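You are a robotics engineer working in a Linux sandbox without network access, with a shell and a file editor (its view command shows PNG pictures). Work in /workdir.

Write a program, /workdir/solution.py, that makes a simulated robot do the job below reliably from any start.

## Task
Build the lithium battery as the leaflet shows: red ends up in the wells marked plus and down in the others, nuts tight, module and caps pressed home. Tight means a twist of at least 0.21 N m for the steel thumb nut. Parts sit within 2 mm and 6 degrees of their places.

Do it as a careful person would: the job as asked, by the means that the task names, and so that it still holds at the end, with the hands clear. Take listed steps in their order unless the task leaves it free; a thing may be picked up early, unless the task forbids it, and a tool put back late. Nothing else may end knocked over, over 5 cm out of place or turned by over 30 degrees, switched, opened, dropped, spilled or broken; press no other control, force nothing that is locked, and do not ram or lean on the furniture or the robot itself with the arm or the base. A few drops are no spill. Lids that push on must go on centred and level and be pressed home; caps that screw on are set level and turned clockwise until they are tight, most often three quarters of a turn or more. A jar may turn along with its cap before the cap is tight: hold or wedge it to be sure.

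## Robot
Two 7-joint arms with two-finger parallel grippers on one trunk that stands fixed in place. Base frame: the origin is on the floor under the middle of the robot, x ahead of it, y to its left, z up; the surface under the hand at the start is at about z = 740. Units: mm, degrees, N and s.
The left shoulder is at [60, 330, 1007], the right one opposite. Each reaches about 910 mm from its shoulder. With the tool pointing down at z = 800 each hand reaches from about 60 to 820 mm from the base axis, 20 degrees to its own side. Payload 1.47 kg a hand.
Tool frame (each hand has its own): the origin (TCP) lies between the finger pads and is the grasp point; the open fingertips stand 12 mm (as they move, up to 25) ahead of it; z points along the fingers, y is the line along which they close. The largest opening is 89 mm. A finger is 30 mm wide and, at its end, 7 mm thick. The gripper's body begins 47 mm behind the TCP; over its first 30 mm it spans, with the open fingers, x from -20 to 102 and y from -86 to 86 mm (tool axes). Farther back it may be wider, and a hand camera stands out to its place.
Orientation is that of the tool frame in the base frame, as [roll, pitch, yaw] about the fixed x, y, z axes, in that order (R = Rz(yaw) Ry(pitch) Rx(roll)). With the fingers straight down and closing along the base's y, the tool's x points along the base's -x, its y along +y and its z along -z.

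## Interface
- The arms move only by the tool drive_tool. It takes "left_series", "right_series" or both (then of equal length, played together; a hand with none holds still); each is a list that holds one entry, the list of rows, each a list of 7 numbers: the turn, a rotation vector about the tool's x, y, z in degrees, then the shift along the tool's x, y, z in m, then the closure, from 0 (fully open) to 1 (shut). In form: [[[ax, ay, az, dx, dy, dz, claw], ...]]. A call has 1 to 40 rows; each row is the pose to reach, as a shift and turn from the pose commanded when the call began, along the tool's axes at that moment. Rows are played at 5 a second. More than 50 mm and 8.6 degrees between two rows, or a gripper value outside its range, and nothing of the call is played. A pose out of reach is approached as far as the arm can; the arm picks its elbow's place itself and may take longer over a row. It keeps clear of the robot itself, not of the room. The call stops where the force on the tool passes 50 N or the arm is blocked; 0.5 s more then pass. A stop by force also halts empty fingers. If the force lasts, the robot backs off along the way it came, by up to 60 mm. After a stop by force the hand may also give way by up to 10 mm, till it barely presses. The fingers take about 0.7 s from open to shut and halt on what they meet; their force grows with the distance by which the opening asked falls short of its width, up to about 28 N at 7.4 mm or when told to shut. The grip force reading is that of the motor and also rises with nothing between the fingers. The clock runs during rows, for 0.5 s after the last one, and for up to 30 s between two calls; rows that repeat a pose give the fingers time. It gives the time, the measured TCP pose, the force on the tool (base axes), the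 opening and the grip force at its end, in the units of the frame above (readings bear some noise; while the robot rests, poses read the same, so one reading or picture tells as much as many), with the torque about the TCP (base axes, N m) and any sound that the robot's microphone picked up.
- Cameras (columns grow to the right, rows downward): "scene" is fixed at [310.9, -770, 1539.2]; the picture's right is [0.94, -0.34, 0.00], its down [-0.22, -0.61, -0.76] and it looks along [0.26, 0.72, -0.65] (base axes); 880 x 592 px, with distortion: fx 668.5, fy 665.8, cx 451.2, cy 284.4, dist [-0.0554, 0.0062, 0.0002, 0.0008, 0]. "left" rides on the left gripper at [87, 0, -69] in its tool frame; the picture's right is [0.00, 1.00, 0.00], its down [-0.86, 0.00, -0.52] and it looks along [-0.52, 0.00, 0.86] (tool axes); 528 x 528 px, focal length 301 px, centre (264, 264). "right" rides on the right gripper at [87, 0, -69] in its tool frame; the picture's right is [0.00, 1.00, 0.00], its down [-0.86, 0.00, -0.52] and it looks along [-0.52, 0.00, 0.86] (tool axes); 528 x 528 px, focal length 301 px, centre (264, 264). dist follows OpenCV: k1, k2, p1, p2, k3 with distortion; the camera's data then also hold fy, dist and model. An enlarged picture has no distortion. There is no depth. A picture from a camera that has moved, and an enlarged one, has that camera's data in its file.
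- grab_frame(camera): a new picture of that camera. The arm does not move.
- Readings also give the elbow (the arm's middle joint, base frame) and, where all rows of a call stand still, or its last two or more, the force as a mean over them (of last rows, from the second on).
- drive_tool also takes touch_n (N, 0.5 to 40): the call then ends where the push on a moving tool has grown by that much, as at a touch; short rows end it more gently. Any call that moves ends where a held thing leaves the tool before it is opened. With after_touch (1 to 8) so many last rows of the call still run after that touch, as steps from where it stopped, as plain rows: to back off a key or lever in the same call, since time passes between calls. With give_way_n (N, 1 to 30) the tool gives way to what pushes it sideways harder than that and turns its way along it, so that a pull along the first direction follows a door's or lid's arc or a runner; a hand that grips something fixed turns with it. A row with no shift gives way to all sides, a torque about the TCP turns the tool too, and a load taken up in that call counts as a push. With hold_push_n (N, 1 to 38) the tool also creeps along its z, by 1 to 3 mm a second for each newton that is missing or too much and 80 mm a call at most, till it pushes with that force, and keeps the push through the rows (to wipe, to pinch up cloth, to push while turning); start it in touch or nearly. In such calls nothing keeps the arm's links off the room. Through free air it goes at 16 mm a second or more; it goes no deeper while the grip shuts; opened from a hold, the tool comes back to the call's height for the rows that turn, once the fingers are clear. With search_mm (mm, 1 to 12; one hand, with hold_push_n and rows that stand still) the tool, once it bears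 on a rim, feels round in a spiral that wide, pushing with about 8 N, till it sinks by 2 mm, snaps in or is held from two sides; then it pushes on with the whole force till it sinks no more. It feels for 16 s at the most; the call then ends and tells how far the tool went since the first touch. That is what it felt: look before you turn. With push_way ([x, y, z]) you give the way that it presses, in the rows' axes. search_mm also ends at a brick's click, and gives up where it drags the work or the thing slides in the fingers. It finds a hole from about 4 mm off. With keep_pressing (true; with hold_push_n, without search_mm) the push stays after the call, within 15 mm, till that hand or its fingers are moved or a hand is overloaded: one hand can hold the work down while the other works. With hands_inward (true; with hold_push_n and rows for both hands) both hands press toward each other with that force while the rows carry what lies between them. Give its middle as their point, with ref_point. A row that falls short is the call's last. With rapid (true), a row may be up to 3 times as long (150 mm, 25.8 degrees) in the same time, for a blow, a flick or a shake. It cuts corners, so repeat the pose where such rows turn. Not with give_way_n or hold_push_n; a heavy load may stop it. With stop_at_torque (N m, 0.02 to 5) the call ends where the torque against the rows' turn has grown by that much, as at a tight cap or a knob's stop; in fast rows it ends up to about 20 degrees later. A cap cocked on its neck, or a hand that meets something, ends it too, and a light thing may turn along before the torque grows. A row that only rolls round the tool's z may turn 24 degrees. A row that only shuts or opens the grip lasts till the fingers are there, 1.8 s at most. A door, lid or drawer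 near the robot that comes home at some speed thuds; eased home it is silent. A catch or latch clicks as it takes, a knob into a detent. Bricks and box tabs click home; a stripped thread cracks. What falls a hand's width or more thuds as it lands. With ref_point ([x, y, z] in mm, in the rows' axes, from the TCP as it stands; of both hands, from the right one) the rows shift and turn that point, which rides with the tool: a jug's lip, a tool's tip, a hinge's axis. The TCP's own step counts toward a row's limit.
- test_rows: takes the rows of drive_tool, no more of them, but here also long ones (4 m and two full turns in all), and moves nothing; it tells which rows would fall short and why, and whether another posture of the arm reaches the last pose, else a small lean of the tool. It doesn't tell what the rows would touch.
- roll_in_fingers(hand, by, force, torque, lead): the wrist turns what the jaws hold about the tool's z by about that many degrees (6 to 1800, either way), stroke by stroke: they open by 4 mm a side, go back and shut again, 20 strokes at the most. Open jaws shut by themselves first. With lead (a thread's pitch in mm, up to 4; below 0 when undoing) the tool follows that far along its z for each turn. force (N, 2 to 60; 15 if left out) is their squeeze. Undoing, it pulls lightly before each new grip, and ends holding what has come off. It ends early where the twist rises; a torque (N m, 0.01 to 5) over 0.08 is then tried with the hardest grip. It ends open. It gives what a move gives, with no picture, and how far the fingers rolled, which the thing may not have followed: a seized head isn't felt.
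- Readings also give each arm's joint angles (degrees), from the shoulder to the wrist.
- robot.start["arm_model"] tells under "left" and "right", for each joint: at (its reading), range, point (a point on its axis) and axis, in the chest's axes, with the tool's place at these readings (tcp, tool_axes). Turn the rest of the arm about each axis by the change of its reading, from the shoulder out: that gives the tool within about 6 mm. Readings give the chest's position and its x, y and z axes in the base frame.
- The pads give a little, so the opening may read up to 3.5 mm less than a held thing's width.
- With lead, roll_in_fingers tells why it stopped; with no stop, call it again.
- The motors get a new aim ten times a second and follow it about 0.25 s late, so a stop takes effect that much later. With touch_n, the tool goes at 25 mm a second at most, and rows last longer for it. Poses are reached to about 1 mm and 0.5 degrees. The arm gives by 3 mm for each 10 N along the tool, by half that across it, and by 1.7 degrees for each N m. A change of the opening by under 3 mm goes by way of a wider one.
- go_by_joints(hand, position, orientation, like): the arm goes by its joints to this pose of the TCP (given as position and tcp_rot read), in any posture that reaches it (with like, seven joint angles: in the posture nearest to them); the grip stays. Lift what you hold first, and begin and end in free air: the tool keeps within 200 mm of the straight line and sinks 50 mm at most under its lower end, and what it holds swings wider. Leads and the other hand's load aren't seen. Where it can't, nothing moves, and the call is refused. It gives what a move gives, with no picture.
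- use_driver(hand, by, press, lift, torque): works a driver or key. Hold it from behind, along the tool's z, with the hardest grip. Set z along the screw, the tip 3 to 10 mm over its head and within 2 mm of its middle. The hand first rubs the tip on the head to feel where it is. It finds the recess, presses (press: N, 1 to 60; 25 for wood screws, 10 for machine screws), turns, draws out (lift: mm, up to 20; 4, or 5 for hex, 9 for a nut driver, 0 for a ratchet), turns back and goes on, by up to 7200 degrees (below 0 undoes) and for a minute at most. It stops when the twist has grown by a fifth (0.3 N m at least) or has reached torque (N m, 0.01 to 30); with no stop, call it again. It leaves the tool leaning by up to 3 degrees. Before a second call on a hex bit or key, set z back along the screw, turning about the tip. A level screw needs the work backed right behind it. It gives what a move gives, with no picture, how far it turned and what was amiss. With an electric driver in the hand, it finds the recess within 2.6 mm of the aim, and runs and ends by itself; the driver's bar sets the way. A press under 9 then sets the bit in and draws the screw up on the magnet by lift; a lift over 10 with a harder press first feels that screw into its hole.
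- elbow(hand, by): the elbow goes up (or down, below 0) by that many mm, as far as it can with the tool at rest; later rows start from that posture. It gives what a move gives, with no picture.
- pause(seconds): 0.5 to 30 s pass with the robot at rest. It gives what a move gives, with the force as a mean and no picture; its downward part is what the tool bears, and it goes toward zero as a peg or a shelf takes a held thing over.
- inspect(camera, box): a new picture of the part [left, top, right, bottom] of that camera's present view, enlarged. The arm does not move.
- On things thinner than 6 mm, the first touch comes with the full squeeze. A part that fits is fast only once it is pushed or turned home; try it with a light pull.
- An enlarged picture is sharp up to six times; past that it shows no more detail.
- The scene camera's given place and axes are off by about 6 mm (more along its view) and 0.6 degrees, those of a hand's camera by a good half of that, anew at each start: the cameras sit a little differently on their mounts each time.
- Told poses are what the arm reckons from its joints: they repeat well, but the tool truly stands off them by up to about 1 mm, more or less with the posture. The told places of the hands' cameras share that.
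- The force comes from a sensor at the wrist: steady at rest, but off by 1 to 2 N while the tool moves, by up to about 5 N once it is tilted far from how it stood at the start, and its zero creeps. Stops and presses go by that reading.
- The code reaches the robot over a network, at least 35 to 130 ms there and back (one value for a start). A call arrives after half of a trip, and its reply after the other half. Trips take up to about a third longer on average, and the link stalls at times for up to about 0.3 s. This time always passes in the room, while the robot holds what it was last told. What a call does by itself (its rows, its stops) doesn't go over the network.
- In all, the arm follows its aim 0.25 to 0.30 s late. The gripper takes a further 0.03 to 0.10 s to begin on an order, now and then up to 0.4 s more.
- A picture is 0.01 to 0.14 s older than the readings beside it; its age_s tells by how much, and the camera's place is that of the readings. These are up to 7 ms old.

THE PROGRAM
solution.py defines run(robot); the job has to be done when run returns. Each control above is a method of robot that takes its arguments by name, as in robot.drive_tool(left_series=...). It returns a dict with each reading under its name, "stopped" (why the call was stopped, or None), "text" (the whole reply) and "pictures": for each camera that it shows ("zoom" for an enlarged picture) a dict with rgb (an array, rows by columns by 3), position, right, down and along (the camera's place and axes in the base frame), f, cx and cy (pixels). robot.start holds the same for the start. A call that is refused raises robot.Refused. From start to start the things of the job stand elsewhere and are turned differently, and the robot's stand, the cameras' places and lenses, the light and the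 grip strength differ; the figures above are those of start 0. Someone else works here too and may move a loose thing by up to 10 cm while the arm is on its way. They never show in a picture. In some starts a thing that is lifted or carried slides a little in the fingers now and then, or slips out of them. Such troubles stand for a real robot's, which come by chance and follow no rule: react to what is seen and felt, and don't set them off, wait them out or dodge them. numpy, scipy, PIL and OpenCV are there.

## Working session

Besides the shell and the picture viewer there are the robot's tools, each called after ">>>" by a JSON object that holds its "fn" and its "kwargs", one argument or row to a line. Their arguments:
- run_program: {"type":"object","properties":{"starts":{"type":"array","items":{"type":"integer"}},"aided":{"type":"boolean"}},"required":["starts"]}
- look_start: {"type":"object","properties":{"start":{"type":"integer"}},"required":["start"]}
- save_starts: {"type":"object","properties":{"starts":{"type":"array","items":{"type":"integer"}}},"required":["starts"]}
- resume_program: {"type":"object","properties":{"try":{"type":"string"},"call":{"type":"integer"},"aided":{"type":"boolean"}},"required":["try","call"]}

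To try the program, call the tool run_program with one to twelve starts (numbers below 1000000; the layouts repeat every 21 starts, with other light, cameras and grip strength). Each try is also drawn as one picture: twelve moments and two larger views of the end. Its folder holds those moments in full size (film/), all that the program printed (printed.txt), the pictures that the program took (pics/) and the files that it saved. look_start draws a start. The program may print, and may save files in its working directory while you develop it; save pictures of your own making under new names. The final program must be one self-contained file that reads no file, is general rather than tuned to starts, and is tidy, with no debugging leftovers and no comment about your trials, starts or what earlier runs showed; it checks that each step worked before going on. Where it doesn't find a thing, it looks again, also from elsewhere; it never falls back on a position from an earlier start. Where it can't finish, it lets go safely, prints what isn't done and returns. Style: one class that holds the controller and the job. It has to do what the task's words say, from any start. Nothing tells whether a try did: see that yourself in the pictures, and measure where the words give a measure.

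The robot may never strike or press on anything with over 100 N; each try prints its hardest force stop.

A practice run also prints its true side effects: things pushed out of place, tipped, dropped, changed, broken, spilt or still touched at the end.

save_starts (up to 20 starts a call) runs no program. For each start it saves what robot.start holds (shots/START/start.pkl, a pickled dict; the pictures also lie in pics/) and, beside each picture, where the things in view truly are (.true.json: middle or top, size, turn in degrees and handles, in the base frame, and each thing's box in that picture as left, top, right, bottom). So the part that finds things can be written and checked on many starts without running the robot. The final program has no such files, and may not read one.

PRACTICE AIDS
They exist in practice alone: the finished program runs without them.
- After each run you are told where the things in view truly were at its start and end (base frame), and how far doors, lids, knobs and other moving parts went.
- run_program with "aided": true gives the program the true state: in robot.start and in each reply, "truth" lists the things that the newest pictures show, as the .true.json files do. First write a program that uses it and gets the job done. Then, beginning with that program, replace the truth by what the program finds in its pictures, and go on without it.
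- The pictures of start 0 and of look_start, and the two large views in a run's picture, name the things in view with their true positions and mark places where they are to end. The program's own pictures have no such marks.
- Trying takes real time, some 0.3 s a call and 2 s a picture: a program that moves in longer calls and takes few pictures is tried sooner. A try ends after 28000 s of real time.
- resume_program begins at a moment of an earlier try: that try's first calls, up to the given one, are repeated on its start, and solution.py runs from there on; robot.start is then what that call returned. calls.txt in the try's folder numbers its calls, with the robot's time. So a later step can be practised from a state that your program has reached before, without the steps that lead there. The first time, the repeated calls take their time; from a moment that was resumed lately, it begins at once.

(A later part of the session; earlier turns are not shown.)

```bash
cd /workdir; cat src/a_head.py src/a_more.py
```

```text
"""Builds the lithium battery of the leaflet with a two-armed robot.

Every part is a small model of boxes and rods.  The hand cameras find the parts
by their outlines; a planner picks the hand, the grip and, where a part lies the
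wrong way or too far off, a place to set it down and take it anew.  Each step is
checked by touch, sound or sight before the next one begins.

Lengths are in mm, angles in degrees, poses are 4 x 4 matrices.
"""
import time
from collections import Counter
from types import SimpleNamespace as Record

import cv2
import numpy as np
from scipy.spatial.transform import Rotation

X, Y, Z = np.eye(3)
TABLE, TRAY_TOP, CRUISE, WIDEST = 740.0, 751.0, 885.0, 88.9
HANDS = ("left", "right")
OTHER = dict(zip(HANDS, HANDS[::-1]))
# How far a pose may be off, as shifts and turns: of a thing that rests on the floor, and of any other.
RESTING, LOOSE = (9, 9, 0.1, 0.1, 0.1, 12), (9, 9, 6, 12, 12, 12)
# The same in the tool's axes: of a part as it was gripped, and of one that has slid between the pads.
GRIPPED, SLID = (2, 0.5, 0.3, 0.5, 2, 0.5), (9, 0.5, 9, 1, 15, 1)
IN_PLANE = np.array([1, 0.01, 1, 0.01, 1, 0.01])
GIVE = np.array([0.15, 0.15, 0.3])  # of the arm, in mm per N along the tool's axes
NUDGES = 1.2 * np.array([0 * X, 0 * X, X, -X, Y, -Y])


def frame(turn=(0, 0, 0), shift=(0, 0, 0)):
    """Poses from rotation vectors and shifts."""
    turn, shift = np.broadcast_arrays(np.asarray(turn, float), np.asarray(shift, float))
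    pose = np.zeros(turn.shape[:-1] + (4, 4))
    matrices = Rotation.from_rotvec(np.radians(turn.reshape(-1, 3))).as_matrix()
    pose[..., :3, :3] = matrices.reshape(turn.shape + (3,))
    pose[..., :3, 3] = shift
    pose[..., 3, 3] = 1
    return pose


def turned(axis, angles):
    return frame(np.multiply.outer(angles, axis))


def shifted(shift):
    return frame(shift=shift)


def raised(pose, height):
    return shifted(height * Z) @ pose


def inverse(pose):
    result = np.array(pose)
    result[..., :3, :3] = np.swapaxes(pose[..., :3, :3], -1, -2)
    result[..., :3, 3] = -(result[..., :3, :3] @ pose[..., :3, 3:])[..., 0]
    return result


def spun(pose, vectors):
    return vectors @ np.swapaxes(pose[..., :3, :3], -1, -2)


def placed(pose, points):
    offset = pose[..., :3, 3]
    return spun(pose, points) + (offset if pose.ndim == 2 else offset[..., None, :])


def turn_of(pose):
    return np.degrees(Rotation.from_matrix(pose[..., :3, :3]).as_rotvec())


def length(vectors):
    return np.linalg.norm(vectors, axis=-1)


def angle_between(a, b):
    return np.degrees(np.arccos(np.clip((a * b).sum(-1), -1, 1)))


def lattice(*ranges):
    return np.stack(np.meshgrid(*ranges, indexing="ij"), -1).reshape(-1, len(ranges))


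def about(pose, turn, point):
    """The pose after a turn (base axes) about a point."""
    return frame(turn, point) @ shifted(-np.asarray(point)) @ pose


def tool_at(position, heading=0.0, tilt=0.0):
    """Fingers down with the camera toward the heading; a tilt swings the fingertips that way."""
    return shifted(position) @ turned(Z, heading) @ turned(Y, -tilt) @ turned(X, 180)


def levelled(pose, height):
    return frame(np.degrees(np.arctan2(pose[1, 0], pose[0, 0])) * Z, (*pose[:2, 3], height))


def camera_of(picture):
    return np.vstack([np.column_stack([picture[key] for key in ("right", "down", "along", "position")]), (0, 0, 0, 1)])


# ---------------------------------------------------------------- shapes
# A colour is the direction, in log RGB, in which a face differs from what lies beside it.
RED, BLUE, GREEN = np.array([[1.4, -1.4, 0], [-1.6, 0, 1.6], [-2, 2, 0]])
YELLOW, LIGHT = np.array([[-1.5, 3, -1.5], [0.8, 0.8, 0.8]])
DARK, UNWOODEN, ANY = -LIGHT, 1.6 * BLUE, np.zeros(3)


def edge(points, normal, hidden, outward, colour, radius=0.0):
    """Edge samples of a face.  They show while its normal faces the camera and `hidden` does not."""
    tangent = np.cross(normal, outward) if np.any(normal) else outward
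    columns = np.broadcast_arrays(points, tangent, normal, hidden, colour)
    return np.hstack([*columns, np.full((len(points), 1), radius)])


def spread(extent):
    count = int(np.clip(0.75 * extent ** 0.7, 1, 26))
    return ((np.arange(count) + 0.5) / count - 0.5) * extent


def block(x, y, z0, z1, size_x, size_y, sides=None, top=None, rounding=0.0):
    """A box, or a flat mark where z0 == z1; `sides` colours its outline, `top` its upper face."""
    centre, half = np.array([x, y, (z0 + z1) / 2]), np.array([size_x, size_y, z1 - z0]) / 2
    core, samples = half - rounding, []
    for i, j, s, t in lattice(range(3), range(3), (1, -1), (1, -1)):
        marked = top is not None and (i, s) == (2, 1)
        if i != j and (marked or sides is not None):
            normal, outward, k = s * np.eye(3)[i], t * np.eye(3)[j], 3 - i - j
            points = centre + core * (normal + outward) + np.outer(spread(2 * core[k]), np.eye(3)[k])
            samples.append(edge(points, normal, outward * (not marked), outward, top if marked else sides, rounding))
    return [[*centre, *half, 0]] * bool(z1 > z0), samples


def rod(x, y, z0, z1, diameter, sides=None, top=None, bottom=None, rounding=(0.0, 0.0)):
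    """An upright cylinder, or a round mark where z0 == z1; `rounding` is for its lower and upper rim."""
    centre, radius = np.array([x, y, (z0 + z1) / 2]), diameter / 2
    angles = np.linspace(0, 2 * np.pi, int(np.clip(1.25 * diameter, 10, 24)), endpoint=False)
    radial, samples = np.c_[np.cos(angles), np.sin(angles), 0 * angles], []
    for normal, face, fillet in ((-Z, bottom, rounding[0]), (Z, top, rounding[1])):
        points = centre + radial * (radius - fillet) + normal * ((z1 - z0) / 2 - fillet)
        if face is not None:
            samples.append(edge(points, normal, 0 * Z, radial, face, fillet))
        elif sides is not None:
            samples.append(edge(points, normal, radial, radial, sides, fillet))
        if sides is not None:
            samples.append(edge(points, radial, normal, normal, sides, fillet))
            axis = centre + np.outer(spread(z1 - z0 - 2 * max(rounding)), Z)
            samples.append(edge(axis, 0 * Z, 0 * Z, normal, sides, radius))
    return [[*centre, radius, radius, (z1 - z0) / 2, 1]] * bool(z1 > z0), samples


def skin(solids, spacing):
    """Points on the surfaces of solids."""
    clouds = []
    for *centre, a, b, c, is_rod in solids:
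        half = np.array([a, b, c])
        points = lattice(*[np.linspace(-1, 1, int(np.ceil(2 * h / spacing)) + 1) for h in half])
        points = points[abs(points).max(1) == 1]
        if is_rod:
            points[:, :2] *= (abs(points[:, :2]).max(1) / (length(points[:, :2]) + 1e-9))[:, None]
        clouds.append(centre + points * half)
    return np.vstack(clouds)


def shape(kind, pieces, rests, step, cue=None, rotary=False):
    """A model.  It is looked for in its `rests` (turns), every `step` mm where its middle shows the `cue`."""
    solids = np.array([solid for piece in pieces for solid in piece[0]], float)
    samples = np.vstack([rows for piece in pieces for rows in piece[1]])
    hull = skin(solids, max(4, solids[:, 3:6].max() / 12))
    return Record(kind=kind, solids=solids, samples=samples, hull=hull, size=length(hull).max(),
                  corners=[skin([solid], 12 if solid[6] else 999) for solid in solids],
                  rests=rests, step=step, cue=cue, rotary=rotary)


def rolled(rolls, count, widest=180):
    """Turns by each roll about y and then by `count` yaws."""
    yaws = np.linspace(-widest, widest, count, endpoint=False)
    return (turned(Z, yaws)[:, None] @ turned(Y, np.array(rolls, float))).reshape(-1, 4, 4)


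ENDWISE = turned(Y, np.array([0.0, 180.0]))
# Wells in the leaflet's order, back row first: x, y and whether the red end is up.
WELLS = [(33 - 66 * row, 100 - 40 * i, (i + row) % 2 == 0) for row in range(2) for i in range(6)]
WELL_FLOOR, LID_SEAT, STUD_Y, STUD_TOP = 9.0, 71.0, 137.0, 95.0
CONNECTOR_TOP, TERMINALS = 27.5, {"black cap": (-33, 98), "red cap": (-33, -98)}
SMALL_PARTS, BASES = ("nut", "module", *TERMINALS), ("holder", "lid")


def well_signs(x, y, plus):
    z = WELL_FLOOR + 0.6
    if plus:
        return [rod(x, y, z, z, 26, top=RED), block(x, y, z, z, 4, 16, top=LIGHT), block(x, y, z, z, 16, 4, top=LIGHT)]
    return [rod(x, y, z, z, 26, top=LIGHT), block(x, y, z, z, 4, 16, top=DARK)]


def cap(kind, colour):
    return shape(kind, [rod(0, 0, -10, 9.6, 19.7, colour, rounding=(1.3, 3)), rod(0, 0, -10, -10, 10.5, bottom=DARK)],
                 np.r_[ENDWISE, rolled([90], 12)], 4, colour, rotary=True)


SHAPES = {model.kind: model for model in (
    shape("tray",
          [block(0, 0, 0, 11, 340, 720), block(0, 0, 11, 11, 320, 700, top=UNWOODEN)]
          + [rod(x, y, 11, 17, 42.3, top=-UNWOODEN) for x, y in lattice((-95, -29, 37, 103), (201, 263, 325))]
          + [block(x, -296, 11, 23, 6, 80, top=-UNWOODEN) for x in (88, 110)]
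          + [block(x, -200, 11, 33, 24, 24) for x in (-60, 80)],
          rolled([0], 12, 24), 12),
    shape("leaflet",
          [([], block(0, 0, 0, 320, 4, 410, UNWOODEN)[1])]
          + [block(0, 0, z, z + 20, 4, 410) for z in range(0, 320, 20)], rolled([30], 10, 25), 16),
    shape("holder",
          [block(0, 0, 0, 6, 116, 310, DARK), block(-36, -136, 6, 6, 36, 30, top=RED),
           block(0, 0, 6, WELL_FLOOR, 106, 240)]
          + [block(x, 0, 6, 27.5, 3.5, 240) for x in (-51.25, -14.75, 14.75, 51.25)]
          + [block(x, y, 6, 27.5, 40, 7) for x, y in lattice((33, -33), np.linspace(-120, 120, 7))]
          + [block(0, y, 6, 40, 12, 16) for y in (98, -98)]
          + [rod(0, y, 6, STUD_TOP, 8) for y in (STUD_Y, -STUD_Y)]
          + [sign for well in WELLS for sign in well_signs(*well)],
          rolled([0], 20, 50), 7),
    shape("lid",
          [block(0, 0, 8, 13, 106, 310, DARK), block(0, 0, 13, CONNECTOR_TOP, 24, 60, top=LIGHT),
           block(0, 11, CONNECTOR_TOP, CONNECTOR_TOP, 4.2, 18.2, top=DARK),
           block(0, -14, CONNECTOR_TOP, CONNECTOR_TOP, 4.2, 10.2, top=DARK),
           rod(-33, -98, 13, 14.5, 28, top=RED), rod(-33, 98, 13, 14.5, 28, top=ANY)]
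          + [block(x, 0, 0, 8, 2, 310) for x in (52, -52)]
          + [block(x, y, 14, 14, 16, 56, top=LIGHT) for x, y in ((33, 80), (33, 0), (33, -80), (-33, 40), (-33, -40))]
          + [rod(0, y, 13, 13, 9.6, top=DARK) for y in (STUD_Y, -STUD_Y)]
          + [rod(x, y, 14.5, 30, 9, ANY, rounding=(0, 1.2)) for x, y in TERMINALS.values()],
          rolled([0], 60), 8, LIGHT),
    shape("divider",
          [block(0, 0, -33, 33, 2, 200, YELLOW)], rolled([0], 60, 90), 5, YELLOW),
    shape("cell",
          [rod(0, 0, -35, 26.5, 32.2, BLUE, rounding=(1.1, 0)), rod(0, 0, 26.5, 34.8, 32.5, RED, rounding=(0, 0.9)),
           rod(0, 0, 35.3, 35.3, 12.8, top=-RED), rod(0, 0, -35.3, -35.3, 27.5, bottom=ANY)],
          np.r_[ENDWISE, rolled([90], 20)], 6, BLUE, rotary=True),
    shape("module",
          [block(0, 0, -8, 8, 29.6, 67.6, GREEN, rounding=1.2), block(0, -22, 8, 8, 22.2, 16.2, top=-GREEN),
           block(0, 11, -18, -8, 3.8, 18, DARK), block(0, -14, -18, -8, 3.8, 10, DARK)],
          np.concatenate([rolled([0, 36, -36, 90, -90, 180], 24)]
          + [rolled([0], 24) @ turned(X, pitch) for pitch in (25, -25)]), 5, GREEN),
    cap("red cap", RED),
    cap("black cap", DARK),
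    shape("nut",
          [rod(0, 0, -1, 11, 27.2, ANY, top=ANY), rod(0, 0, -11, -1, 16, ANY, bottom=ANY),
           rod(0, 0, 11, 11, 8.6, top=DARK), rod(0, 0, -11, -11, 8.6, bottom=DARK)],
          np.r_[ENDWISE, rolled([90, 65], 12)], 4, ANY, rotary=True),
)}
COUNTS = {"tray": 1, "leaflet": 1, "holder": 1, "lid": 1, "divider": 1, "cell": 12,
          "module": 1, "red cap": 1, "black cap": 1, "nut": 2}


def fingertip(gap):
    """How far the fingertips stand ahead of the TCP."""
    return np.sqrt(55 ** 2 - (gap / 2 - 9) ** 2) - 30.04


def finger_solids(gap):
    tip, inner = fingertip(gap), gap / 2
    return np.array([block(0, side * (inner + y), tip - z0, tip - z1, width, thick)[0][0] for side in (1, -1)
                     for y, z0, z1, width, thick in ((3.5, 38, 0, 30, 7), (10, 38, 10, 16, 6))])


def hand_solids(gap):
    """The gripper without its fingers: links, body, camera and wrist."""
    tip, inner = fingertip(gap), gap / 2
    links = [block(0, side * (inner + y), tip - z0, tip - z1, 24, thick) for side in (1, -1)
             for y, z0, z1, thick in ((14, 50, 26, 22), (18, 62, 38, 36), (22, 80, 50, 52))]
    body = [block(7, 0, -80, -47, 56, 104), block(-43, 0, -115, -80, 26, 34), block(96, 0, -98, -64, 36, 26),
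            block(-1, 0, -155, -80, 74, 104), block(60, 0, -128, -88, 50, 16), rod(0, 0, -290, -155, 90)]
    return np.array([piece[0][0] for piece in links + body])


def entry(solids, origin, direction, shrink=0.0):
    """For each solid and ray, after how many direction lengths the ray enters it (inf if it misses)."""
    solids = solids[:, None]
    origin, half = origin - solids[..., :3], np.maximum(solids[..., 3:6] - shrink, 0.1)
    direction = np.where(abs(direction) < 1e-9, 1e-9, direction)
    near, far = (-half * np.sign(direction) - origin) / direction, (half * np.sign(direction) - origin) / direction
    near, far = near.max(-1), far.min(-1)
    a = (direction[..., :2] ** 2).sum(-1)
    middle = -(origin[..., :2] * direction[..., :2]).sum(-1) / a
    spare = half[..., 0] ** 2 - ((origin[..., :2] + middle[..., None] * direction[..., :2]) ** 2).sum(-1)
    chord = np.where(solids[..., 6] > 0, np.sign(spare) * np.sqrt(abs(spare) / a), np.inf)
    near, far = np.maximum(near, middle - chord), np.minimum(far, middle + chord)
    return np.where((near < far) & (far > 0), near, np.inf)


# ---------------------------------------------------------------- heights
GRID_ORIGIN, GRID_SIZE = np.array([-100, -900]), np.array([1300, 1800])


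def relief_of(things):
    """The heights of things on a 1 mm grid over the workplace, kept by the margin they are widened by."""
    tops = [placed(thing.pose, corners) for thing in things for corners in thing.shape.corners]
    heights = np.full(GRID_SIZE, TABLE, np.float32)
    for points in sorted(tops, key=lambda points: points[:, 2].max()):
        polygon = cv2.convexHull(((points[:, :2] - GRID_ORIGIN)[:, ::-1] * 8).astype(np.int32))
        cv2.fillConvexPoly(heights, polygon, points[:, 2].max(), shift=3)
    return {0: heights}


def under(relief, points, margin=0):
    """The greatest height within `margin` of each point."""
    if margin not in relief:
        form = cv2.MORPH_ELLIPSE if margin < 10 else cv2.MORPH_RECT
        relief[margin] = cv2.dilate(relief[0], cv2.getStructuringElement(form, (2 * margin + 1,) * 2))
    cells = np.clip((points[..., :2] - GRID_ORIGIN + 0.5).astype(int), 0, GRID_SIZE - 1)
    return relief[margin][cells[..., 0], cells[..., 1]]


def clearance(relief, poses, points, margin):
    """For each pose, how far the points that ride with it are above everything."""
    batches = (placed(batch, points) for batch in np.array_split(poses, len(poses) // 500 + 1))
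    return np.concatenate([(cloud[..., 2] - under(relief, cloud, margin)).min(-1) for cloud in batches])


# ---------------------------------------------------------------- grips
def hand_points(*gaps):
    """Points on the hand at each of these openings."""
    return Record(tips=skin(finger_solids(gaps[0])[::2], 99), fingers=skin(np.vstack([*map(finger_solids, gaps)]), 7),
                  front=skin(np.r_[hand_solids(gaps[0])[:6], hand_solids(gaps[-1])[:9]], 14),
                  back=skin(hand_solids(0)[9:], 24))


def pinch(kind, closings, width, face, enough, depths, sides=(0,), turns=np.arange(0, 360, 7.5), spare=10.0, cost=0.0):
    """The tool poses, in a part's axes, that pinch it along the y axes of the `closings`, and what each costs.

    `face` is the extent in x and z of what the pads can press on, `enough` the share of it that holds well.
    """
    contacts = lattice(*[np.linspace(-0.5, 0.5, min(int(size) + 1, 41)) * size for size in (face[0], 0, face[1])])
    body, tip, grips, costs = skin(SHAPES[kind].solids, 5), fingertip(width), [], []
    depth, side = lattice(depths, sides).T[..., None]
    for closing in closings:
        for turn in turned(Y, np.array(turns, float)):
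            x, _, z = spun(inverse(turn), contacts).T
            end = z.min() + depth
            middle = (x * (z < end)).sum(1, keepdims=True) / (z < end).sum(1, keepdims=True) + side
            hold = ((abs(x - middle) < 14) & (z < end - 0.5) & (z > end - 38)).mean(1) / enough
            tools = closing @ turn @ shifted(np.c_[middle, 0 * end, end - tip])
            u, v, w = np.moveaxis(placed(inverse(tools), body), -1, 0)
            on_palm = w < np.where(abs(u) < 45, tip - 50, -55)
            on_finger = (abs(v) > width / 2 + 0.6) & (abs(u) < 17) & (w < tip + 1.5)
            good = (hold > 0.25) & ~(on_palm | on_finger).any(1)
            grips.append(tools[good])
            costs.append((cost + 10 * (1 - np.minimum(hold, 1)) ** 2 + (side[:, 0] / 14) ** 2 - 0.2 * np.minimum(hold, 1.3))[good])
    return Record(width=width, opening=width + spare, grips=np.concatenate(grips), costs=np.concatenate(costs),
                  points=hand_points(width, width + spare))


def both_ways(turn=(0, 0, 0), shift=(0, 0, 0)):
    return frame(turn, shift) @ turned(Z, np.array([0.0, 180.0]))


def small_pinches(kind, middle, width, height, enough):
    """Plain pinches of a small round part, and finely spaced ones by a corner of the pads that can turn it over."""
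    alike = kind, [shifted(middle * Z)], width, (0, height), enough
    return [pinch(*alike, (6, 9, 12, 15, 19), (-7, 0, 7)),
            pinch(*alike, np.arange(4, 17, 1.5), np.arange(-13, 14, 2), lattice((30, 60), (0, 90, 180, 270)).sum(1))]


PINCHES = {
    "cell": [pinch("cell", [frame()], 32, (0, 68), 0.32, (14, 19, 25, 33, 42), (-10, 0, 10)),
             pinch("cell", both_ways(90 * X), 70, (20, 20), 0.8, (16, 19), turns=[0], spare=12, cost=1)],
    "divider": [pinch("divider", both_ways(90 * Z, aside * Y), 2, (30, 66), 0.2, (11, 14, 17, 20), spare=8, cost=abs(aside) / 6)
                for aside in (0, 25, -25, 50, -50)],
    "lid": [pinch("lid", both_ways(shift=20.25 * Z), 60, (24, 14.5), 0.8, (10, 12.5)),
            pinch("lid", both_ways(90 * Z, 20.25 * Z), 24, (30, 14.5), 0.8, (10, 12.5), cost=3)],
    "module": [pinch("module", both_ways(90 * Z), 29.6, (40, 16), 0.55, (10, 14, 18, 24), (-8, 0, 8)),
               pinch("module", both_ways(), 67.6, (29.6, 16), 0.75, (10, 14, 18, 24), (-8, 0, 8))],
    "nut": small_pinches("nut", 5, 27.2, 12, 0.9),
    **{kind: small_pinches(kind, 0, 19.7, 18, 0.7) for kind in TERMINALS},
}
# The turns that leave a part as it was, and those in which it can be set down on the way.
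TWINS = {kind: turned(Z, np.arange(0.0, 360, 15 if SHAPES[kind].rotary else 180 if kind == "divider" else 360))
         for kind in PINCHES}
PARK_TURNS = {**{kind: np.r_[ENDWISE, rolled([90], 8)] for kind in PINCHES}, "divider": np.zeros((0, 4, 4)),
              "lid": rolled([0], 8), "module": rolled([36, -36, 90, -90, 180], 8)}
# How far the hand may lean, and how far the part may be off the hand's axis, when a part goes into its place.
LEAN_LIMITS = {"cell": (31, 99), "divider": (23, 99), "lid": (16, 99), "module": (23, 7), "nut": (3, 1),
               "red cap": (23, 9), "black cap": (23, 9)}


REGRIP_COST = 4.0
# The thumb nuts: their thread, a stroke of the wrist and the fingers' opening.
PITCH, THREAD_LENGTH, STROKE, NUT_OPENING = 1.25, 7.0, 238.0, 37.0
# Twists in N m: of a nut that bears, of one that is tight with a margin, and the most that is applied.
BEARING, TIGHT, FIRM = 0.2, 0.24, 0.36


# Where each part goes, in the holder's axes and in the leaflet's order.
SEATS = ([("cell", shifted([x, y, WELL_FLOOR + 35]) @ ENDWISE[int(not red_up)]) for x, y, red_up in WELLS]
         + [("divider", shifted(42 * Z)), ("lid", shifted(LID_SEAT * Z))]
         + [("nut", shifted([0, y, LID_SEAT + 24.7])) for y in (STUD_Y, -STUD_Y)]
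         + [("module", shifted((LID_SEAT + CONNECTOR_TOP + 8) * Z))]
         + [(kind, shifted([x, y, LID_SEAT + 24.5])) for kind, (x, y) in TERMINALS.items()])


def joined(base, part, pose):
    """The model of a base with an upright or upturned part fixed on it, with the edges that show from above."""
    solids, samples = part.solids.copy(), part.samples.copy()
    solids[:, :3], samples[:, :3] = placed(pose, solids[:, :3]), placed(pose, samples[:, :3])
    samples[:, 3:12] = spun(pose, samples[:, 3:12].reshape(-1, 3)).reshape(-1, 9)
    showing = np.isinf(entry(solids, base.samples[:, :3], Z, -0.5)).all(0)
    pieces = (base.solids, [base.samples[showing]]), (solids, [samples[samples[:, 8] > 0.5]])
    return shape(base.kind, pieces, base.rests, base.step)


def refined(model):
    """The model with half the steps between the places and turns in which it is looked for."""
    rests = np.r_[model.rests, turned(Z, 15) @ model.rests]
    return Record(**{**vars(model), "rests": rests, "step": model.step / 2})


# ---------------------------------------------------------------- arms
# Balls that cover the hand, and the radii of all the points that `bones` gives.
HAND_BALLS = np.array([(0, 0, -230, 60), (0, 0, -130, 60), (0, 0, -10, 45), (95, 0, -80, 30), (0, 65, -60, 30), (0, -65, -60, 30)])
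GIRTHS = np.r_[[60] * 7, HAND_BALLS[:, 3]]


def link_moves(arm, joints):
    """How each link has moved from where the arm's model has it."""
    moves = frame((joints - arm.at)[..., None] * arm.axes, arm.points) @ shifted(-arm.points)
    for i in range(1, 7):
        moves[..., i, :, :] = moves[..., i - 1, :, :] @ moves[..., i, :, :]
    return moves


def tool_of(arm, joints):
    return link_moves(arm, joints)[..., 6, :, :] @ arm.tool


def bones(arm, joints):
    """Points along the forearm, the last of them the wrist, and then in the hand."""
    moves, elbow, wrist = link_moves(arm, joints), arm.points[3], arm.points[5]
    forearm = np.r_[elbow + np.outer((110, -110), arm.axes[3]), np.linspace(elbow, wrist, 5)]
    return np.concatenate([placed(moves[:, 3], forearm), placed(moves[:, 6] @ arm.tool, HAND_BALLS[:, :3])], 1)


def arm_of(model, chest):
    """An arm's chain, with the measures that it has when all joints read zero."""
    tool = shifted(model["tcp"])
    tool[:3, :3] = Rotation.from_matrix(np.transpose(model["tool_axes"])).as_matrix()
    axes = spun(chest, np.array(model["axis"]))
    arm = Record(at=np.array(model["at"]), points=placed(chest, np.array(model["point"])),
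                 axes=axes / length(axes)[:, None], tool=chest @ tool, mirror=np.sign(axes[0, 2]))
    moves = link_moves(arm, np.zeros(7))
    elbow, wrist = (placed(moves[i], arm.points[i]) for i in (3, 5))
    arm.upper, arm.fore = elbow - arm.points[1], wrist - elbow
    arm.wrist = placed(inverse(moves[6] @ arm.tool), wrist)
    arm.rest = postures(arm, tool_at(arm.points[1] * (0, 1.05, 0) + (500, 0, 1240)))
    forearm = bones(arm, arm.rest[None])[0]
    arm.resting = np.r_[forearm, np.linspace(arm.points[1] - 250 * Z, arm.points[1], 4), [(arm.points[1] + forearm[2]) / 2]]
    return arm


def postures(arm, tools):
    """Joint angles for tool poses, with the third joint at zero so that the elbow stands up; nan if out of reach."""
    x, y, z, position = np.moveaxis(tools[..., :3, :], -1, 0)
    upper, fore = length(arm.upper), length(arm.fore)
    hub = position + arm.wrist[2] * z - arm.points[1]
    pointing, outward = hub * (1, 1, 0), 0 * hub
    for _ in range(8):
        last, outward = outward, pointing - (pointing * z).sum(-1, keepdims=True) * z
        outward /= length(outward)[..., None] + 1e-9
        wrist = hub + arm.wrist[0] * outward
        span, bearing = length(wrist), np.arctan2(wrist[..., 1], wrist[..., 0])
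        slope = np.arccos(wrist[..., 2] / span)
        shoulder = slope - np.arccos(np.clip((upper ** 2 + span ** 2 - fore ** 2) / (2 * upper * span), -1, 1))
        forearm = slope + np.arccos(np.clip((fore ** 2 + span ** 2 - upper ** 2) / (2 * fore * span), -1, 1))
        shoulder, forearm = shoulder - np.arctan2(*arm.upper[::2]), forearm - np.arctan2(*arm.fore[::2])
        pointing = np.stack([np.sin(forearm) * np.cos(bearing), np.sin(forearm) * np.sin(bearing), np.cos(forearm)], -1)
    level, hinge = np.stack([-np.sin(bearing), np.cos(bearing), 0 * bearing], -1), np.cross(outward, z)
    twist = np.arctan2((np.cross(level, hinge) * pointing).sum(-1), (level * hinge).sum(-1))
    bend, roll = np.arccos((pointing * z).sum(-1)), np.arctan2(-(outward * y).sum(-1), (outward * x).sum(-1))
    joints = np.degrees(np.stack([arm.mirror * bearing, shoulder, 0 * span, forearm - shoulder,
                                  arm.mirror * twist, bend, arm.mirror * roll], -1))
    within = (joints > (-100, -70, -1, 36, -115, 12, -135)) & (joints < (100, 100, 1, 174, 115, 135, 135))
    return np.where((within.all(-1) & (angle_between(last, outward) < 1))[..., None], joints, np.nan)


class Trouble(Exception):
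    """A step did not go as planned."""


class Refusal(Trouble):
    """The robot did not take a call."""


class BatteryBuilder:
    """The controller of both arms and the job that it does."""
```

```bash
cd /workdir; cat src/b_core.py src/c_sight.py src/d_find.py
```

```text
    def __init__(self, robot):
        self.robot, self.readings = robot, dict(robot.start)
        chest = shifted(robot.start["chest position"])
        chest[:3, :3] = np.transpose(robot.start["chest axes"])
        self.arms, self.eye, self.mount, self.opening, self.aimed = {}, {}, {}, {}, {}
        self.bias, self.settled, self.snaps = {hand: np.zeros(3) for hand in HANDS}, False, 0
        for self.hand in HANDS:
            picture = robot.start["pictures"][self.hand]
            self.arms[self.hand] = arm_of(robot.start["arm_model"][self.hand], chest)
            self.eye[self.hand] = Record(pose=inverse(self.tool()) @ camera_of(picture), f=picture["f"],
                                         half=len(picture["rgb"]) / 2)
            self.mount[self.hand], self.opening[self.hand], self.aimed[self.hand] = np.eye(4), WIDEST, self.tool()
        self.things, self.to_come = [], dict(COUNTS)
        self.load, self.holder, self.walls, self.offered = None, None, np.full(2, np.inf), False
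        self.failures, self.mistaken, self.surveys, self.done, self.called = [], [], 0, [], time.monotonic()

    # ------------------------------------------------------------ motion of the working hand

    def read(self, name):
        return np.array(self.readings[f"{self.hand}_{name}"], float)

    def tool(self):
        return frame(Rotation.from_euler("xyz", self.read("tcp_rot"), degrees=True).as_rotvec(degrees=True),
                     self.read("position") + self.bias[self.hand])

    def call(self, control, aim=None, may_stop=False, **arguments):
        """Uses a control, keeps track of aim and load, and raises Trouble if the call is refused or cut short."""
        try:
            reply = getattr(self.robot, control)(**arguments)
        except self.robot.Refused as refusal:
            raise Refusal(f"{control} was refused: {refusal}")
        self.readings.update(reply)
        self.called = time.monotonic()
        self.snaps += "heard: snap" in reply["text"]
        self.settled = aim is None
        if reply["stopped"] or "hold_push_n" in arguments:
            aim = self.tool() @ shifted(-GIVE * (self.read("ft_force") @ self.tool()[:3, :3]))
        if aim is not None:
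            self.aimed[self.hand] = aim
        if self.load:
            self.load.thing.pose = self.tool() @ self.load.pose
            if self.read("finger_gap") < max(self.load.way.width - 6, 0.8) or "left the" in str(reply["stopped"]):
                lost, self.load = self.load.thing, None
                self.forget(lost)
                raise Trouble(f"the {lost.kind} slipped out of the fingers")
        if reply["stopped"] and not may_stop:
            raise Trouble(f"the {self.hand} hand was stopped: {reply['stopped']}")
        return reply

    def stay_in_touch(self):
        """Keeps the link to the robot alive during long computations."""
        if time.monotonic() - self.called > 15:
            self.call("pause", seconds=0.5)

    def drive(self, rows, gap=None, **options):
        """Plays rows of turns and shifts (mm) from the pose aimed at last, with an opening of the fingers."""
        gap = self.opening[self.hand] = self.opening[self.hand] if gap is None else gap
        series = [[*np.multiply(row, [1, 1, 1, 1e-3, 1e-3, 1e-3]).tolist(), float(1 - gap / WIDEST)] for row in rows]
        aim = self.aimed[self.hand] @ frame(rows[-1][:3], rows[-1][3:])
        return self.call("drive_tool", aim, bool(options), **{f"{self.hand}_series": [series]}, **options)

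    def move(self, *tools, step=45.0, dwell=0, **options):
        """Drives the tool along straight lines through the poses, `step` mm a row."""
        rows, last = [], np.eye(4)
        for pose in inverse(self.aimed[self.hand]) @ np.array(tools):
            turn, shift = turn_of(inverse(last) @ pose), pose[:3, 3] - last[:3, 3]
            shares = np.linspace(0, 1, int(max(length(shift) / step, length(turn) / 8)) + 2)[1:, None]
            between, last = shifted(shares * shift) @ last @ frame(shares * turn), pose
            rows += [*np.c_[turn_of(between), between[:, :3, 3]]]
        return self.drive(rows + rows[-1:] * dwell, **options)

    def feel(self, *tools, force=4, step=4.5):
        """Moves slowly through the poses till something is touched; returns how far above the last one it ends."""
        self.move(*tools, step=step, touch_n=force)
        return self.tool()[2, 3] - tools[-1][2, 3]

    def press(self, force, **options):
        """Pushes straight down with a force, and eases off again."""
        self.drive(np.zeros((6, 6)), hold_push_n=force, push_way=(-self.tool()[2, :3]).tolist(), **options)
        self.move(self.tool())

    def open_to(self, gap):
        if gap != self.opening[self.hand]:
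            self.drive(np.zeros((1, 6)), gap)

    def go(self, joints, tool=None):
        """Goes to a posture by the joints, or by rows along the same way if that is refused."""
        arm, start = self.arms[self.hand], self.read("joint angles")
        tool = tool_of(arm, joints) if tool is None else tool
        try:
            self.call("go_by_joints", tool, hand=self.hand, position=(tool[:3, 3] - self.bias[self.hand]).tolist(),
                      like=joints.tolist(), orientation=Rotation.from_matrix(tool[:3, :3]).as_euler("xyz", degrees=True).tolist())
        except Refusal:
            way = np.r_[tool_of(arm, np.linspace(start, joints, int(abs(joints - start).max() / 5) + 2))[1:-1], [tool]]
            for stretch in np.array_split(way, len(way) // 10 + 1):
                self.move(*stretch)

    def outside(self):
        """Points on the hand and its load, in the tool's axes."""
        points = hand_points(float(self.read("finger_gap")))
        load = [placed(self.load.pose, self.load.thing.shape.hull)] if self.load else []
        return np.vstack([points.fingers, points.front, points.back, *load])

    def travel(self, tool):
        """Goes to a tool pose through free air, in an arch if the straight way is too low."""
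        arm, start = self.arms[self.hand], self.read("joint angles")
        end, points, relief = postures(arm, tool), self.outside(), self.relief_without(self.load and self.load.thing)
        if np.isnan(end[0]):
            raise Trouble(f"the {self.hand} hand cannot reach {tool[:3, 3].round()}")
        routes, margins = [[]] + [[(start + end) / 2 - arch * np.eye(7)[1]] for arch in (6, 14, 26)], []
        for route in routes:
            path = np.linspace([start, *route], [*route, end], 70).reshape(-1, 7)
            margins.append(min(clearance(relief, tool_of(arm, path), points, 12).min(),
                               self.room(self.hand, path, relief).min() + 25,
                               np.interp(self.spacing(self.hand, path).min(), (-100, 0), (1, 14))))
        if max(margins) < 0:
            raise Trouble(f"no free way leads to {tool[:3, 3].round()}")
        for joints in routes[np.argmax(margins)]:
            self.go(joints)
        self.go(end, tool)

    def rest(self):
        self.travel(tool_of(self.arms[self.hand], self.arms[self.hand].rest))

    def use(self, hand):
        """Makes a hand the working one; the other goes to rest."""
        if hand != self.hand:
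            self.rest()
            self.hand = hand

    # ------------------------------------------------------------ sight

    def make_view(self, picture, hand, tool, gap):
        """A picture in log RGB with its camera's pose; the hand's own pixels are blanked."""
        view = Record(hand=hand, tool=tool, told=camera_of(picture), f=float(picture["f"]), centre=np.float32([picture["cx"], picture["cy"]]) - 0.5,
                      image=np.log(cv2.GaussianBlur(picture["rgb"].astype(np.float32), (0, 0), 0.8) + 10))
        solids = np.r_[finger_solids(gap), hand_solids(gap)[:7]] + [0, 0, 0, 1, 1, 1, 0]
        return self.blanked(view, [placed(tool, skin([solid], 8)) for solid in solids])

    def blanked(self, view, clouds):
        """The view without the pixels that clouds of points span."""
        blank, back = np.zeros(view.image.shape[:2], np.uint8), inverse(self.camera(view))
        for points in clouds:
            points = placed(back, points)
            pixels = np.clip(self.pixels(view, points[points[:, 2] > 10]), -3e4, 3e4)
            if len(pixels):
                cv2.fillConvexPoly(blank, cv2.convexHull(pixels.astype(np.int32)), 1)
        return Record(**{**vars(view), "image": np.where(blank[..., None], np.float32(np.nan), view.image)})

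    def camera(self, view):
        return view.told @ self.mount[view.hand]

    @staticmethod
    def pixels(view, points):
        return points[..., :2] * (view.f / np.maximum(points[..., 2:], 1e-3)) + view.centre

    def colours(self, view, points):
        """The picture's log RGB at points in the camera's axes; nan where it shows nothing."""
        pixels = self.pixels(view, points.reshape(-1, 3)).astype(np.float32)
        padded = np.resize(np.clip(pixels, -9, 9999), (len(pixels) // 1024 + 1, 1024, 2))
        values = cv2.remap(view.image, padded, None, cv2.INTER_LINEAR, borderValue=(np.nan,) * 3)
        return values.reshape(-1, 3)[:len(pixels)].reshape(points.shape)

    def hidden(self, view, points, things):
        """Which points lie behind the things."""
        eye, covered = self.camera(view)[:3, 3], np.zeros(len(points), bool)
        for thing in things:
            back = inverse(thing.pose)
            covered |= (entry(thing.shape.solids, placed(back, eye), spun(back, points - eye), 0.95) < 1).any(0)
        return covered

    @staticmethod
    def outline(samples, eyes, slack=0):
        """For eyes in a shape's axes: which samples show or nearly so, where, and their outward directions."""
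        point, tangent, normal, behind = (samples[:, i:i + 3] for i in (0, 3, 6, 9))
        sight = eyes[..., None, :] - point
        shows = ((sight * normal).sum(-1) >= -slack) & ((sight * behind).sum(-1) <= slack)
        outward = np.cross(tangent, sight)
        outward /= length(outward)[..., None] + 1e-9
        return shows, point + outward * samples[:, 15:], outward

    @staticmethod
    def contrast(step, colour):
        """How well steps in relative brightness per channel go with the colours of their edges."""
        along = np.einsum("...i,...i", step, np.float32(colour))
        if colour.any(-1).all():
            return along
        return np.where(colour.any(-1), along, 1.5 * np.sqrt(np.einsum("...i,...i", step, step)))

    def evidence(self, model, turns, spots, views, reach):
        """How well the outline stands out for each spot and turn, comparing points `reach` inside and outside it."""
        samples = model.samples[np.linspace(0, len(model.samples) - 1, min(len(model.samples), 160)).astype(int)]
        (total, count), tiles = np.zeros((2, len(spots), len(turns))), (spots[:, :2] // 80) @ [1, 1000]
        bulk = model.solids[:4]
        for view in views:
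            self.stay_in_touch()
            back = inverse(self.camera(view))
            centres, local = placed(back, spots).astype(np.float32), back @ turns
            local[:, :3, 3] -= back[:3, 3]
            aside = abs(self.pixels(view, centres) - len(view.image) / 2).max(1)
            inside = aside < len(view.image) / 2 + view.f * model.size / abs(centres[:, 2])
            for tile in np.unique(tiles[inside]):
                batch = np.flatnonzero(inside & (tiles == tile))
                eyes = inverse(shifted(centres[batch].mean(0)) @ local)[:, :3, 3]
                shows, points, outward = self.outline(samples, eyes)
                eyes = eyes[np.nonzero(shows)[0]]
                shows[shows] = (entry(bulk, eyes, points[shows] - eyes, 0.95) > 1).all(0)
                rows, columns = np.nonzero(shows)
                points, outward = placed(local, points)[shows], spun(local, outward)[shows]
                inner, outer = (self.colours(view, centres[batch, None] + np.float32(points + side * outward))
                                for side in (-reach, reach))
                gain = np.clip(self.contrast(inner - outer, samples[columns, 12:15]), 0, 1)
                per_turn = np.eye(len(turns), dtype=np.float32)[rows]
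                total[batch] += np.nan_to_num(gain) @ per_turn
                count[batch] += np.isfinite(gain) @ per_turn
        return total / (count + 0.4 * len(samples))

    def match_edges(self, thing, view, reach, visible):
        """Looks across the outline for the picture's edges: points, directions, offsets, strengths, pixel sizes."""
        camera = self.camera(view)
        shows, points, outward = self.outline(thing.shape.samples, placed(inverse(thing.pose), camera[:3, 3]))
        shows &= visible
        points, outward = placed(thing.pose, points[shows]), spun(thing.pose, outward[shows])
        local, across = placed(inverse(camera), points), spun(inverse(camera), outward)
        pixel = abs(local[:, 2]) / view.f
        stride = np.maximum(reach / 10, 0.4 * pixel)[:, None]
        steps = np.arange(-13, 14)
        profile = np.exp(self.colours(view, local[:, None] + (stride * steps)[..., None] * across[:, None]))
        seen = np.isfinite(profile[:, 9:18]).all((1, 2))
        profile, stride = profile[seen], stride[seen]
        change = (profile[:, :-4] - profile[:, 4:]) / np.nanmean(profile, 1, keepdims=True)
        strength = np.nan_to_num(self.contrast(change, thing.shape.samples[shows][seen][:, None, 12:15]))
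        before, at, after = strength[:, :-2], strength[:, 1:-1], strength[:, 2:]
        peaks = np.where((at >= before) & (at >= after), np.clip(at, 0, 0.8) / (1 + (steps[3:-3] / 8) ** 2), 0)
        pick = np.arange(len(peaks)), peaks.argmax(1)
        between = (before - after)[pick] / np.minimum(2 * (before - 2 * at + after)[pick], -1e-6)
        offset = (steps[3:-3][pick[1]] + np.clip(between, -0.5, 0.5)) * stride[:, 0]
        return points[seen], outward[seen], offset, np.clip((peaks[pick] - 0.05) / 0.15, 0, 1), pixel[seen]

    def unhidden(self, thing, view, others):
        eye = placed(inverse(thing.pose), self.camera(view)[:3, 3])
        shows, points, _ = self.outline(thing.shape.samples, eye, 8)
        points = placed(thing.pose, points)
        shows &= np.isfinite(self.colours(view, placed(inverse(self.camera(view)), points))[:, 0])
        if shows.any():
            near = [t for t in others if t is not thing
                    and length(t.pose[:2, 3] - thing.pose[:2, 3]) < t.shape.size + thing.shape.size + 100]
            shows[shows] = ~self.hidden(view, points[shows], near + [thing])
        return shows

    def fit(self, things, views, reach, doubt=(20, 20, 20, 20, 20, 20), axes=np.eye(4), hand=None):
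        """Draws the things' outlines onto the pictures' edges, and with `hand` corrects that camera's mount too.

        `doubt` says how far each pose may be off: shifts and turns about the given axes.
        Each thing gets its `quality` (the share of its outline found), `seen` and `merit`.
        """
        self.stay_in_touch()
        starts, size = [thing.pose for thing in things], 6 * len(things) + 6
        stiffness = np.kron(np.eye(2), axes[:3, :3]) @ np.diag(np.array(doubt, float) ** -2) @ np.kron(np.eye(2), axes[:3, :3].T)
        reaches = [reach, reach] + list(np.geomspace(reach, 0.8, int(1.5 * np.log2(reach)) + 2)[1:])
        for turn, reach in enumerate(reaches + [0.8]):
            if turn in (0, len(reaches) - 1):
                visible = [[self.unhidden(thing, view, self.things) for view in views] for thing in things]
            rows, found = [np.zeros((0, size + 3))], [[np.zeros(0)] for _ in things]
            for i, thing in enumerate(things):
                for view, mask in zip(views, visible[i]):
                    if not mask.any():
                        continue
                    points, outward, offset, strength, pixel = self.match_edges(thing, view, reach, mask)
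                    row = np.zeros((len(points), size + 3))
                    row[:, 6 * i:6 * i + 6] = np.c_[outward, np.radians(np.cross(points - thing.pose[:3, 3], outward))]
                    if view.hand == hand:
                        back = inverse(self.camera(view))
                        across = spun(back, outward)
                        row[:, -9:-3] = -np.c_[across, np.radians(np.cross(placed(back, points), across))]
                    row[:, -3:] = np.c_[offset, strength, np.hypot(0.6 * pixel, 0.15)]
                    rows.append(row)
                    found[i].append(strength * (abs(offset) < 0.45 + 1.2 * pixel))
            if turn == len(reaches):
                break
            rows = np.vstack(rows)
            slope, (offset, strength, noise) = rows[:, :-3], rows[:, -3:].T
            prior, pull = np.eye(size) * 1e-2, np.zeros(size)
            for i, (thing, start) in enumerate(zip(things, starts)):
                part = slice(6 * i, 6 * i + 6)
                prior[part, part] = 10 * stiffness
                pull[part] = 10 * stiffness @ np.r_[start[:3, 3] - thing.pose[:3, 3], turn_of(start @ inverse(thing.pose))]
            step, noise = np.zeros(size), np.maximum(noise, reach / 5)
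            for _ in range(5):
                weight = strength / (noise ** 2 + (offset - slope @ step) ** 2)
                step = np.linalg.solve(slope.T * weight @ slope + prior, slope.T @ (weight * offset) + pull)
            for thing, move in zip(things, step.reshape(-1, 6)):
                thing.pose = shifted(move[:3]) @ about(thing.pose, move[3:], thing.pose[:3, 3])
            if hand:
                self.mount[hand] = self.mount[hand] @ frame(step[-3:], step[-6:-3])
        for thing, hits in zip(things, map(np.concatenate, found)):
            thing.seen, thing.quality = len(hits), hits.sum() / max(len(hits), 1)
            thing.merit = thing.seen * thing.quality ** 4

    def floor(self, points):
        """The height of the bare table or tray under points."""
        board, on_tray = SHAPES["tray"].solids[0], np.ones(points.shape[:-1], bool)
        for tray in self.of_kind("tray"):
            on_tray = (abs(placed(inverse(tray.pose), points)[..., :2]) < board[3:5]).all(-1)
        return TABLE + 2 * board[5] * on_tray

    def of_kind(self, kind):
        return [thing for thing in self.things if thing.kind == kind]

    def forget(self, thing):
        self.things = [other for other in self.things if other is not thing]

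    def stands_out(self, model, spots, views):
        """How much more of the model's cue colour each spot shows than its surroundings."""
        around = turned(Z, np.arange(0, 360, 45))[:, :3, 0]
        probes = np.r_[[0 * Z], around[::2] * model.step, around * 1.25 * model.size]
        strength = np.zeros((len(views), len(spots)))
        for view, row in zip(views, strength):
            points = placed(inverse(self.camera(view)), spots)
            inside = np.flatnonzero(np.isfinite(self.colours(view, points)[:, 0]))
            values = self.colours(view, points[inside, None] + spun(inverse(self.camera(view)), probes))
            steps = self.contrast(values[:, :5, None] - values[:, None, 5:], model.cue)
            row[inside] = np.nan_to_num(np.sort(steps, -1)[..., 2]).max(-1)
        return np.sort(strength, 0)[-2:].sum(0)

    def spots(self, model, centre, radius, perched):
        """The places near a point where a thing may rest: on the floor or, if `perched`, on the holder or the lid."""
        spots = lattice(*[c + np.arange(-r, r + 1, model.step) for c, r in zip(centre, np.resize(radius, 2))], [0.0])
        if perched:
            relief = relief_of([thing for thing in self.things if thing.kind in BASES])
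            spots = np.unique(np.vstack([spots + np.outer(under(relief, spots, margin), Z) for margin in (0, 12)]), axis=0)
            return spots[spots[:, 2] > TRAY_TOP]
        spots[:, 2] = self.floor(spots) if model.kind not in ("tray", "leaflet") else TABLE
        return spots if model.cue is None else spots[under(relief_of(self.things), spots, 6) < spots[:, 2] + 12.5]

    def candidates(self, model, views, centre, radius, perched):
        """Spots and turns in which a thing may rest, how well each pair explains the views, and each spot's promise."""
        spots = self.spots(model, centre, radius, perched)
        turns, cues = model.rests.copy(), np.ones(len(spots))
        turns[:, 2, 3] = -spun(turns, model.hull)[..., 2].min(1)
        known = [(thing.kind, placed(thing.pose, corners)) for thing in self.things for corners in thing.shape.corners
                 if not (perched and thing.kind in BASES)]
        known = [points for name, points in known if name != "tray" or points[:, 2].max() > TRAY_TOP + 8]
        views = [self.blanked(view, known) for view in views]
        if model.cue is not None and len(spots):
            cues = self.stands_out(model, spots + turns[:, 2, 3].mean() * Z, views)
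            best = np.argsort(-cues)[:min(150000 // len(turns), (cues > 0.3).sum())]
            spots, cues = spots[best], cues[best]
        scores = self.evidence(model, turns, spots, views, 0.7 * model.step)
        return spots, turns, scores, scores.max(1) * np.sqrt(np.clip(cues, 1, 6))

    def trials(self, model, views, count, spots, turns, scores, promise):
        """The best fit in each of the most promising places."""
        trials, axes = [], turns[:, :3, [2] if model.rotary else [0, 2]].swapaxes(1, 2)
        for tries in range(14 + 2 * count):
            enough = tries > (1 if model.size > 100 else 2 + 2 * count) and sum(t.quality > 0.7 for t in trials) >= count
            if enough or promise.max(initial=0) < 0.1:
                break
            near = np.flatnonzero(length(spots - spots[promise.argmax()]) < 0.5 * model.size + 2 * model.step)
            local, least, rivals = scores[near], 0.6 * scores[near].max(), []
            scores[near], promise[near] = 0, 0
            while len(rivals) < (6 if count < 3 else 3) and local.max() > least:
                spot, turn = np.unravel_index(local.argmax(), local.shape)
                rivals.append(self.polish(model, shifted(spots[near[spot]]) @ turns[turn], views))
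                same_place = length((spots[near] - spots[near[spot]]) * (1, 1, 9)) < 30
                local[np.ix_(same_place, angle_between(axes, axes[turn]).max(1) < min(9 * model.step, 32))] = 0
            trials += sorted(filter(self.possible, rivals), key=lambda thing: thing.merit)[-1:]
        return trials

    def search(self, model, views, centre, radius, count=1):
        """Up to `count` further things like the model that the views show within `radius` of a point.

        Once the work has begun, a part may also have fallen onto the holder or the lid.
        """
        found, trials = [], self.trials(model, views, count, *self.candidates(model, views, centre, radius, False))
        if self.surveys > 1 and model.size < 100:
            trials += self.trials(model, views, count, *self.candidates(model, views, centre, radius, True))
        for trial in trials:
            trial.merit *= 0.4 ** sum(length(trial.pose[:3, 3] - place) < 15 for place in self.mistaken)
        for trial in sorted(trials, key=lambda trial: -trial.merit):
            if len(found) < count and not any(self.overlap(trial, thing) for thing in found):
                found.append(trial)
        return found

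    def polish(self, model, pose, views):
        """Refines a rough pose on its rest, or off it where that fits clearly better."""
        spots = pose[:3, 3] + lattice(*[np.linspace(-0.6, 0.6, 5) * model.step] * 2, [0])
        turns = turned(Z, np.linspace(-1, 1, 7) * np.degrees(1.2 * model.step / model.size)) @ shifted(-pose[:3, 3]) @ pose
        scores = self.evidence(model, turns, spots, views, 0.4 * model.step)
        spot, turn = np.unravel_index(scores.argmax(), scores.shape)
        thing = Record(kind=model.kind, shape=model, pose=shifted(spots[spot]) @ turns[turn], examined=False)
        self.fit([thing], views, 0.6 * model.step, RESTING)
        if model.size < 100 and 0.25 < thing.quality < 0.85:
            leaning = Record(**vars(thing))
            self.fit([leaning], views, model.step, LOOSE)
            if leaning.quality > max(thing.quality + 0.12, 0.6):
                return leaning
        return thing

    def possible(self, thing):
        return thing.quality > 0.45 and thing.seen > 12 and not any(self.overlap(thing, other) for other in self.things)

    @staticmethod
    def overlap(thing, other):
        """Whether a good part of a thing lies inside another."""
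        points = placed(inverse(other.pose) @ thing.pose, 0.7 * thing.shape.hull)
        solids = other.shape.solids[:1 if other.kind == "tray" else None, None]
        offsets = abs(points - solids[..., :3]) / solids[..., 3:6]
        inside = (offsets < 1).all(-1) & (length(offsets[..., :2]) * solids[..., 6] < 1)
        return inside.any(0).mean() > 0.12
```

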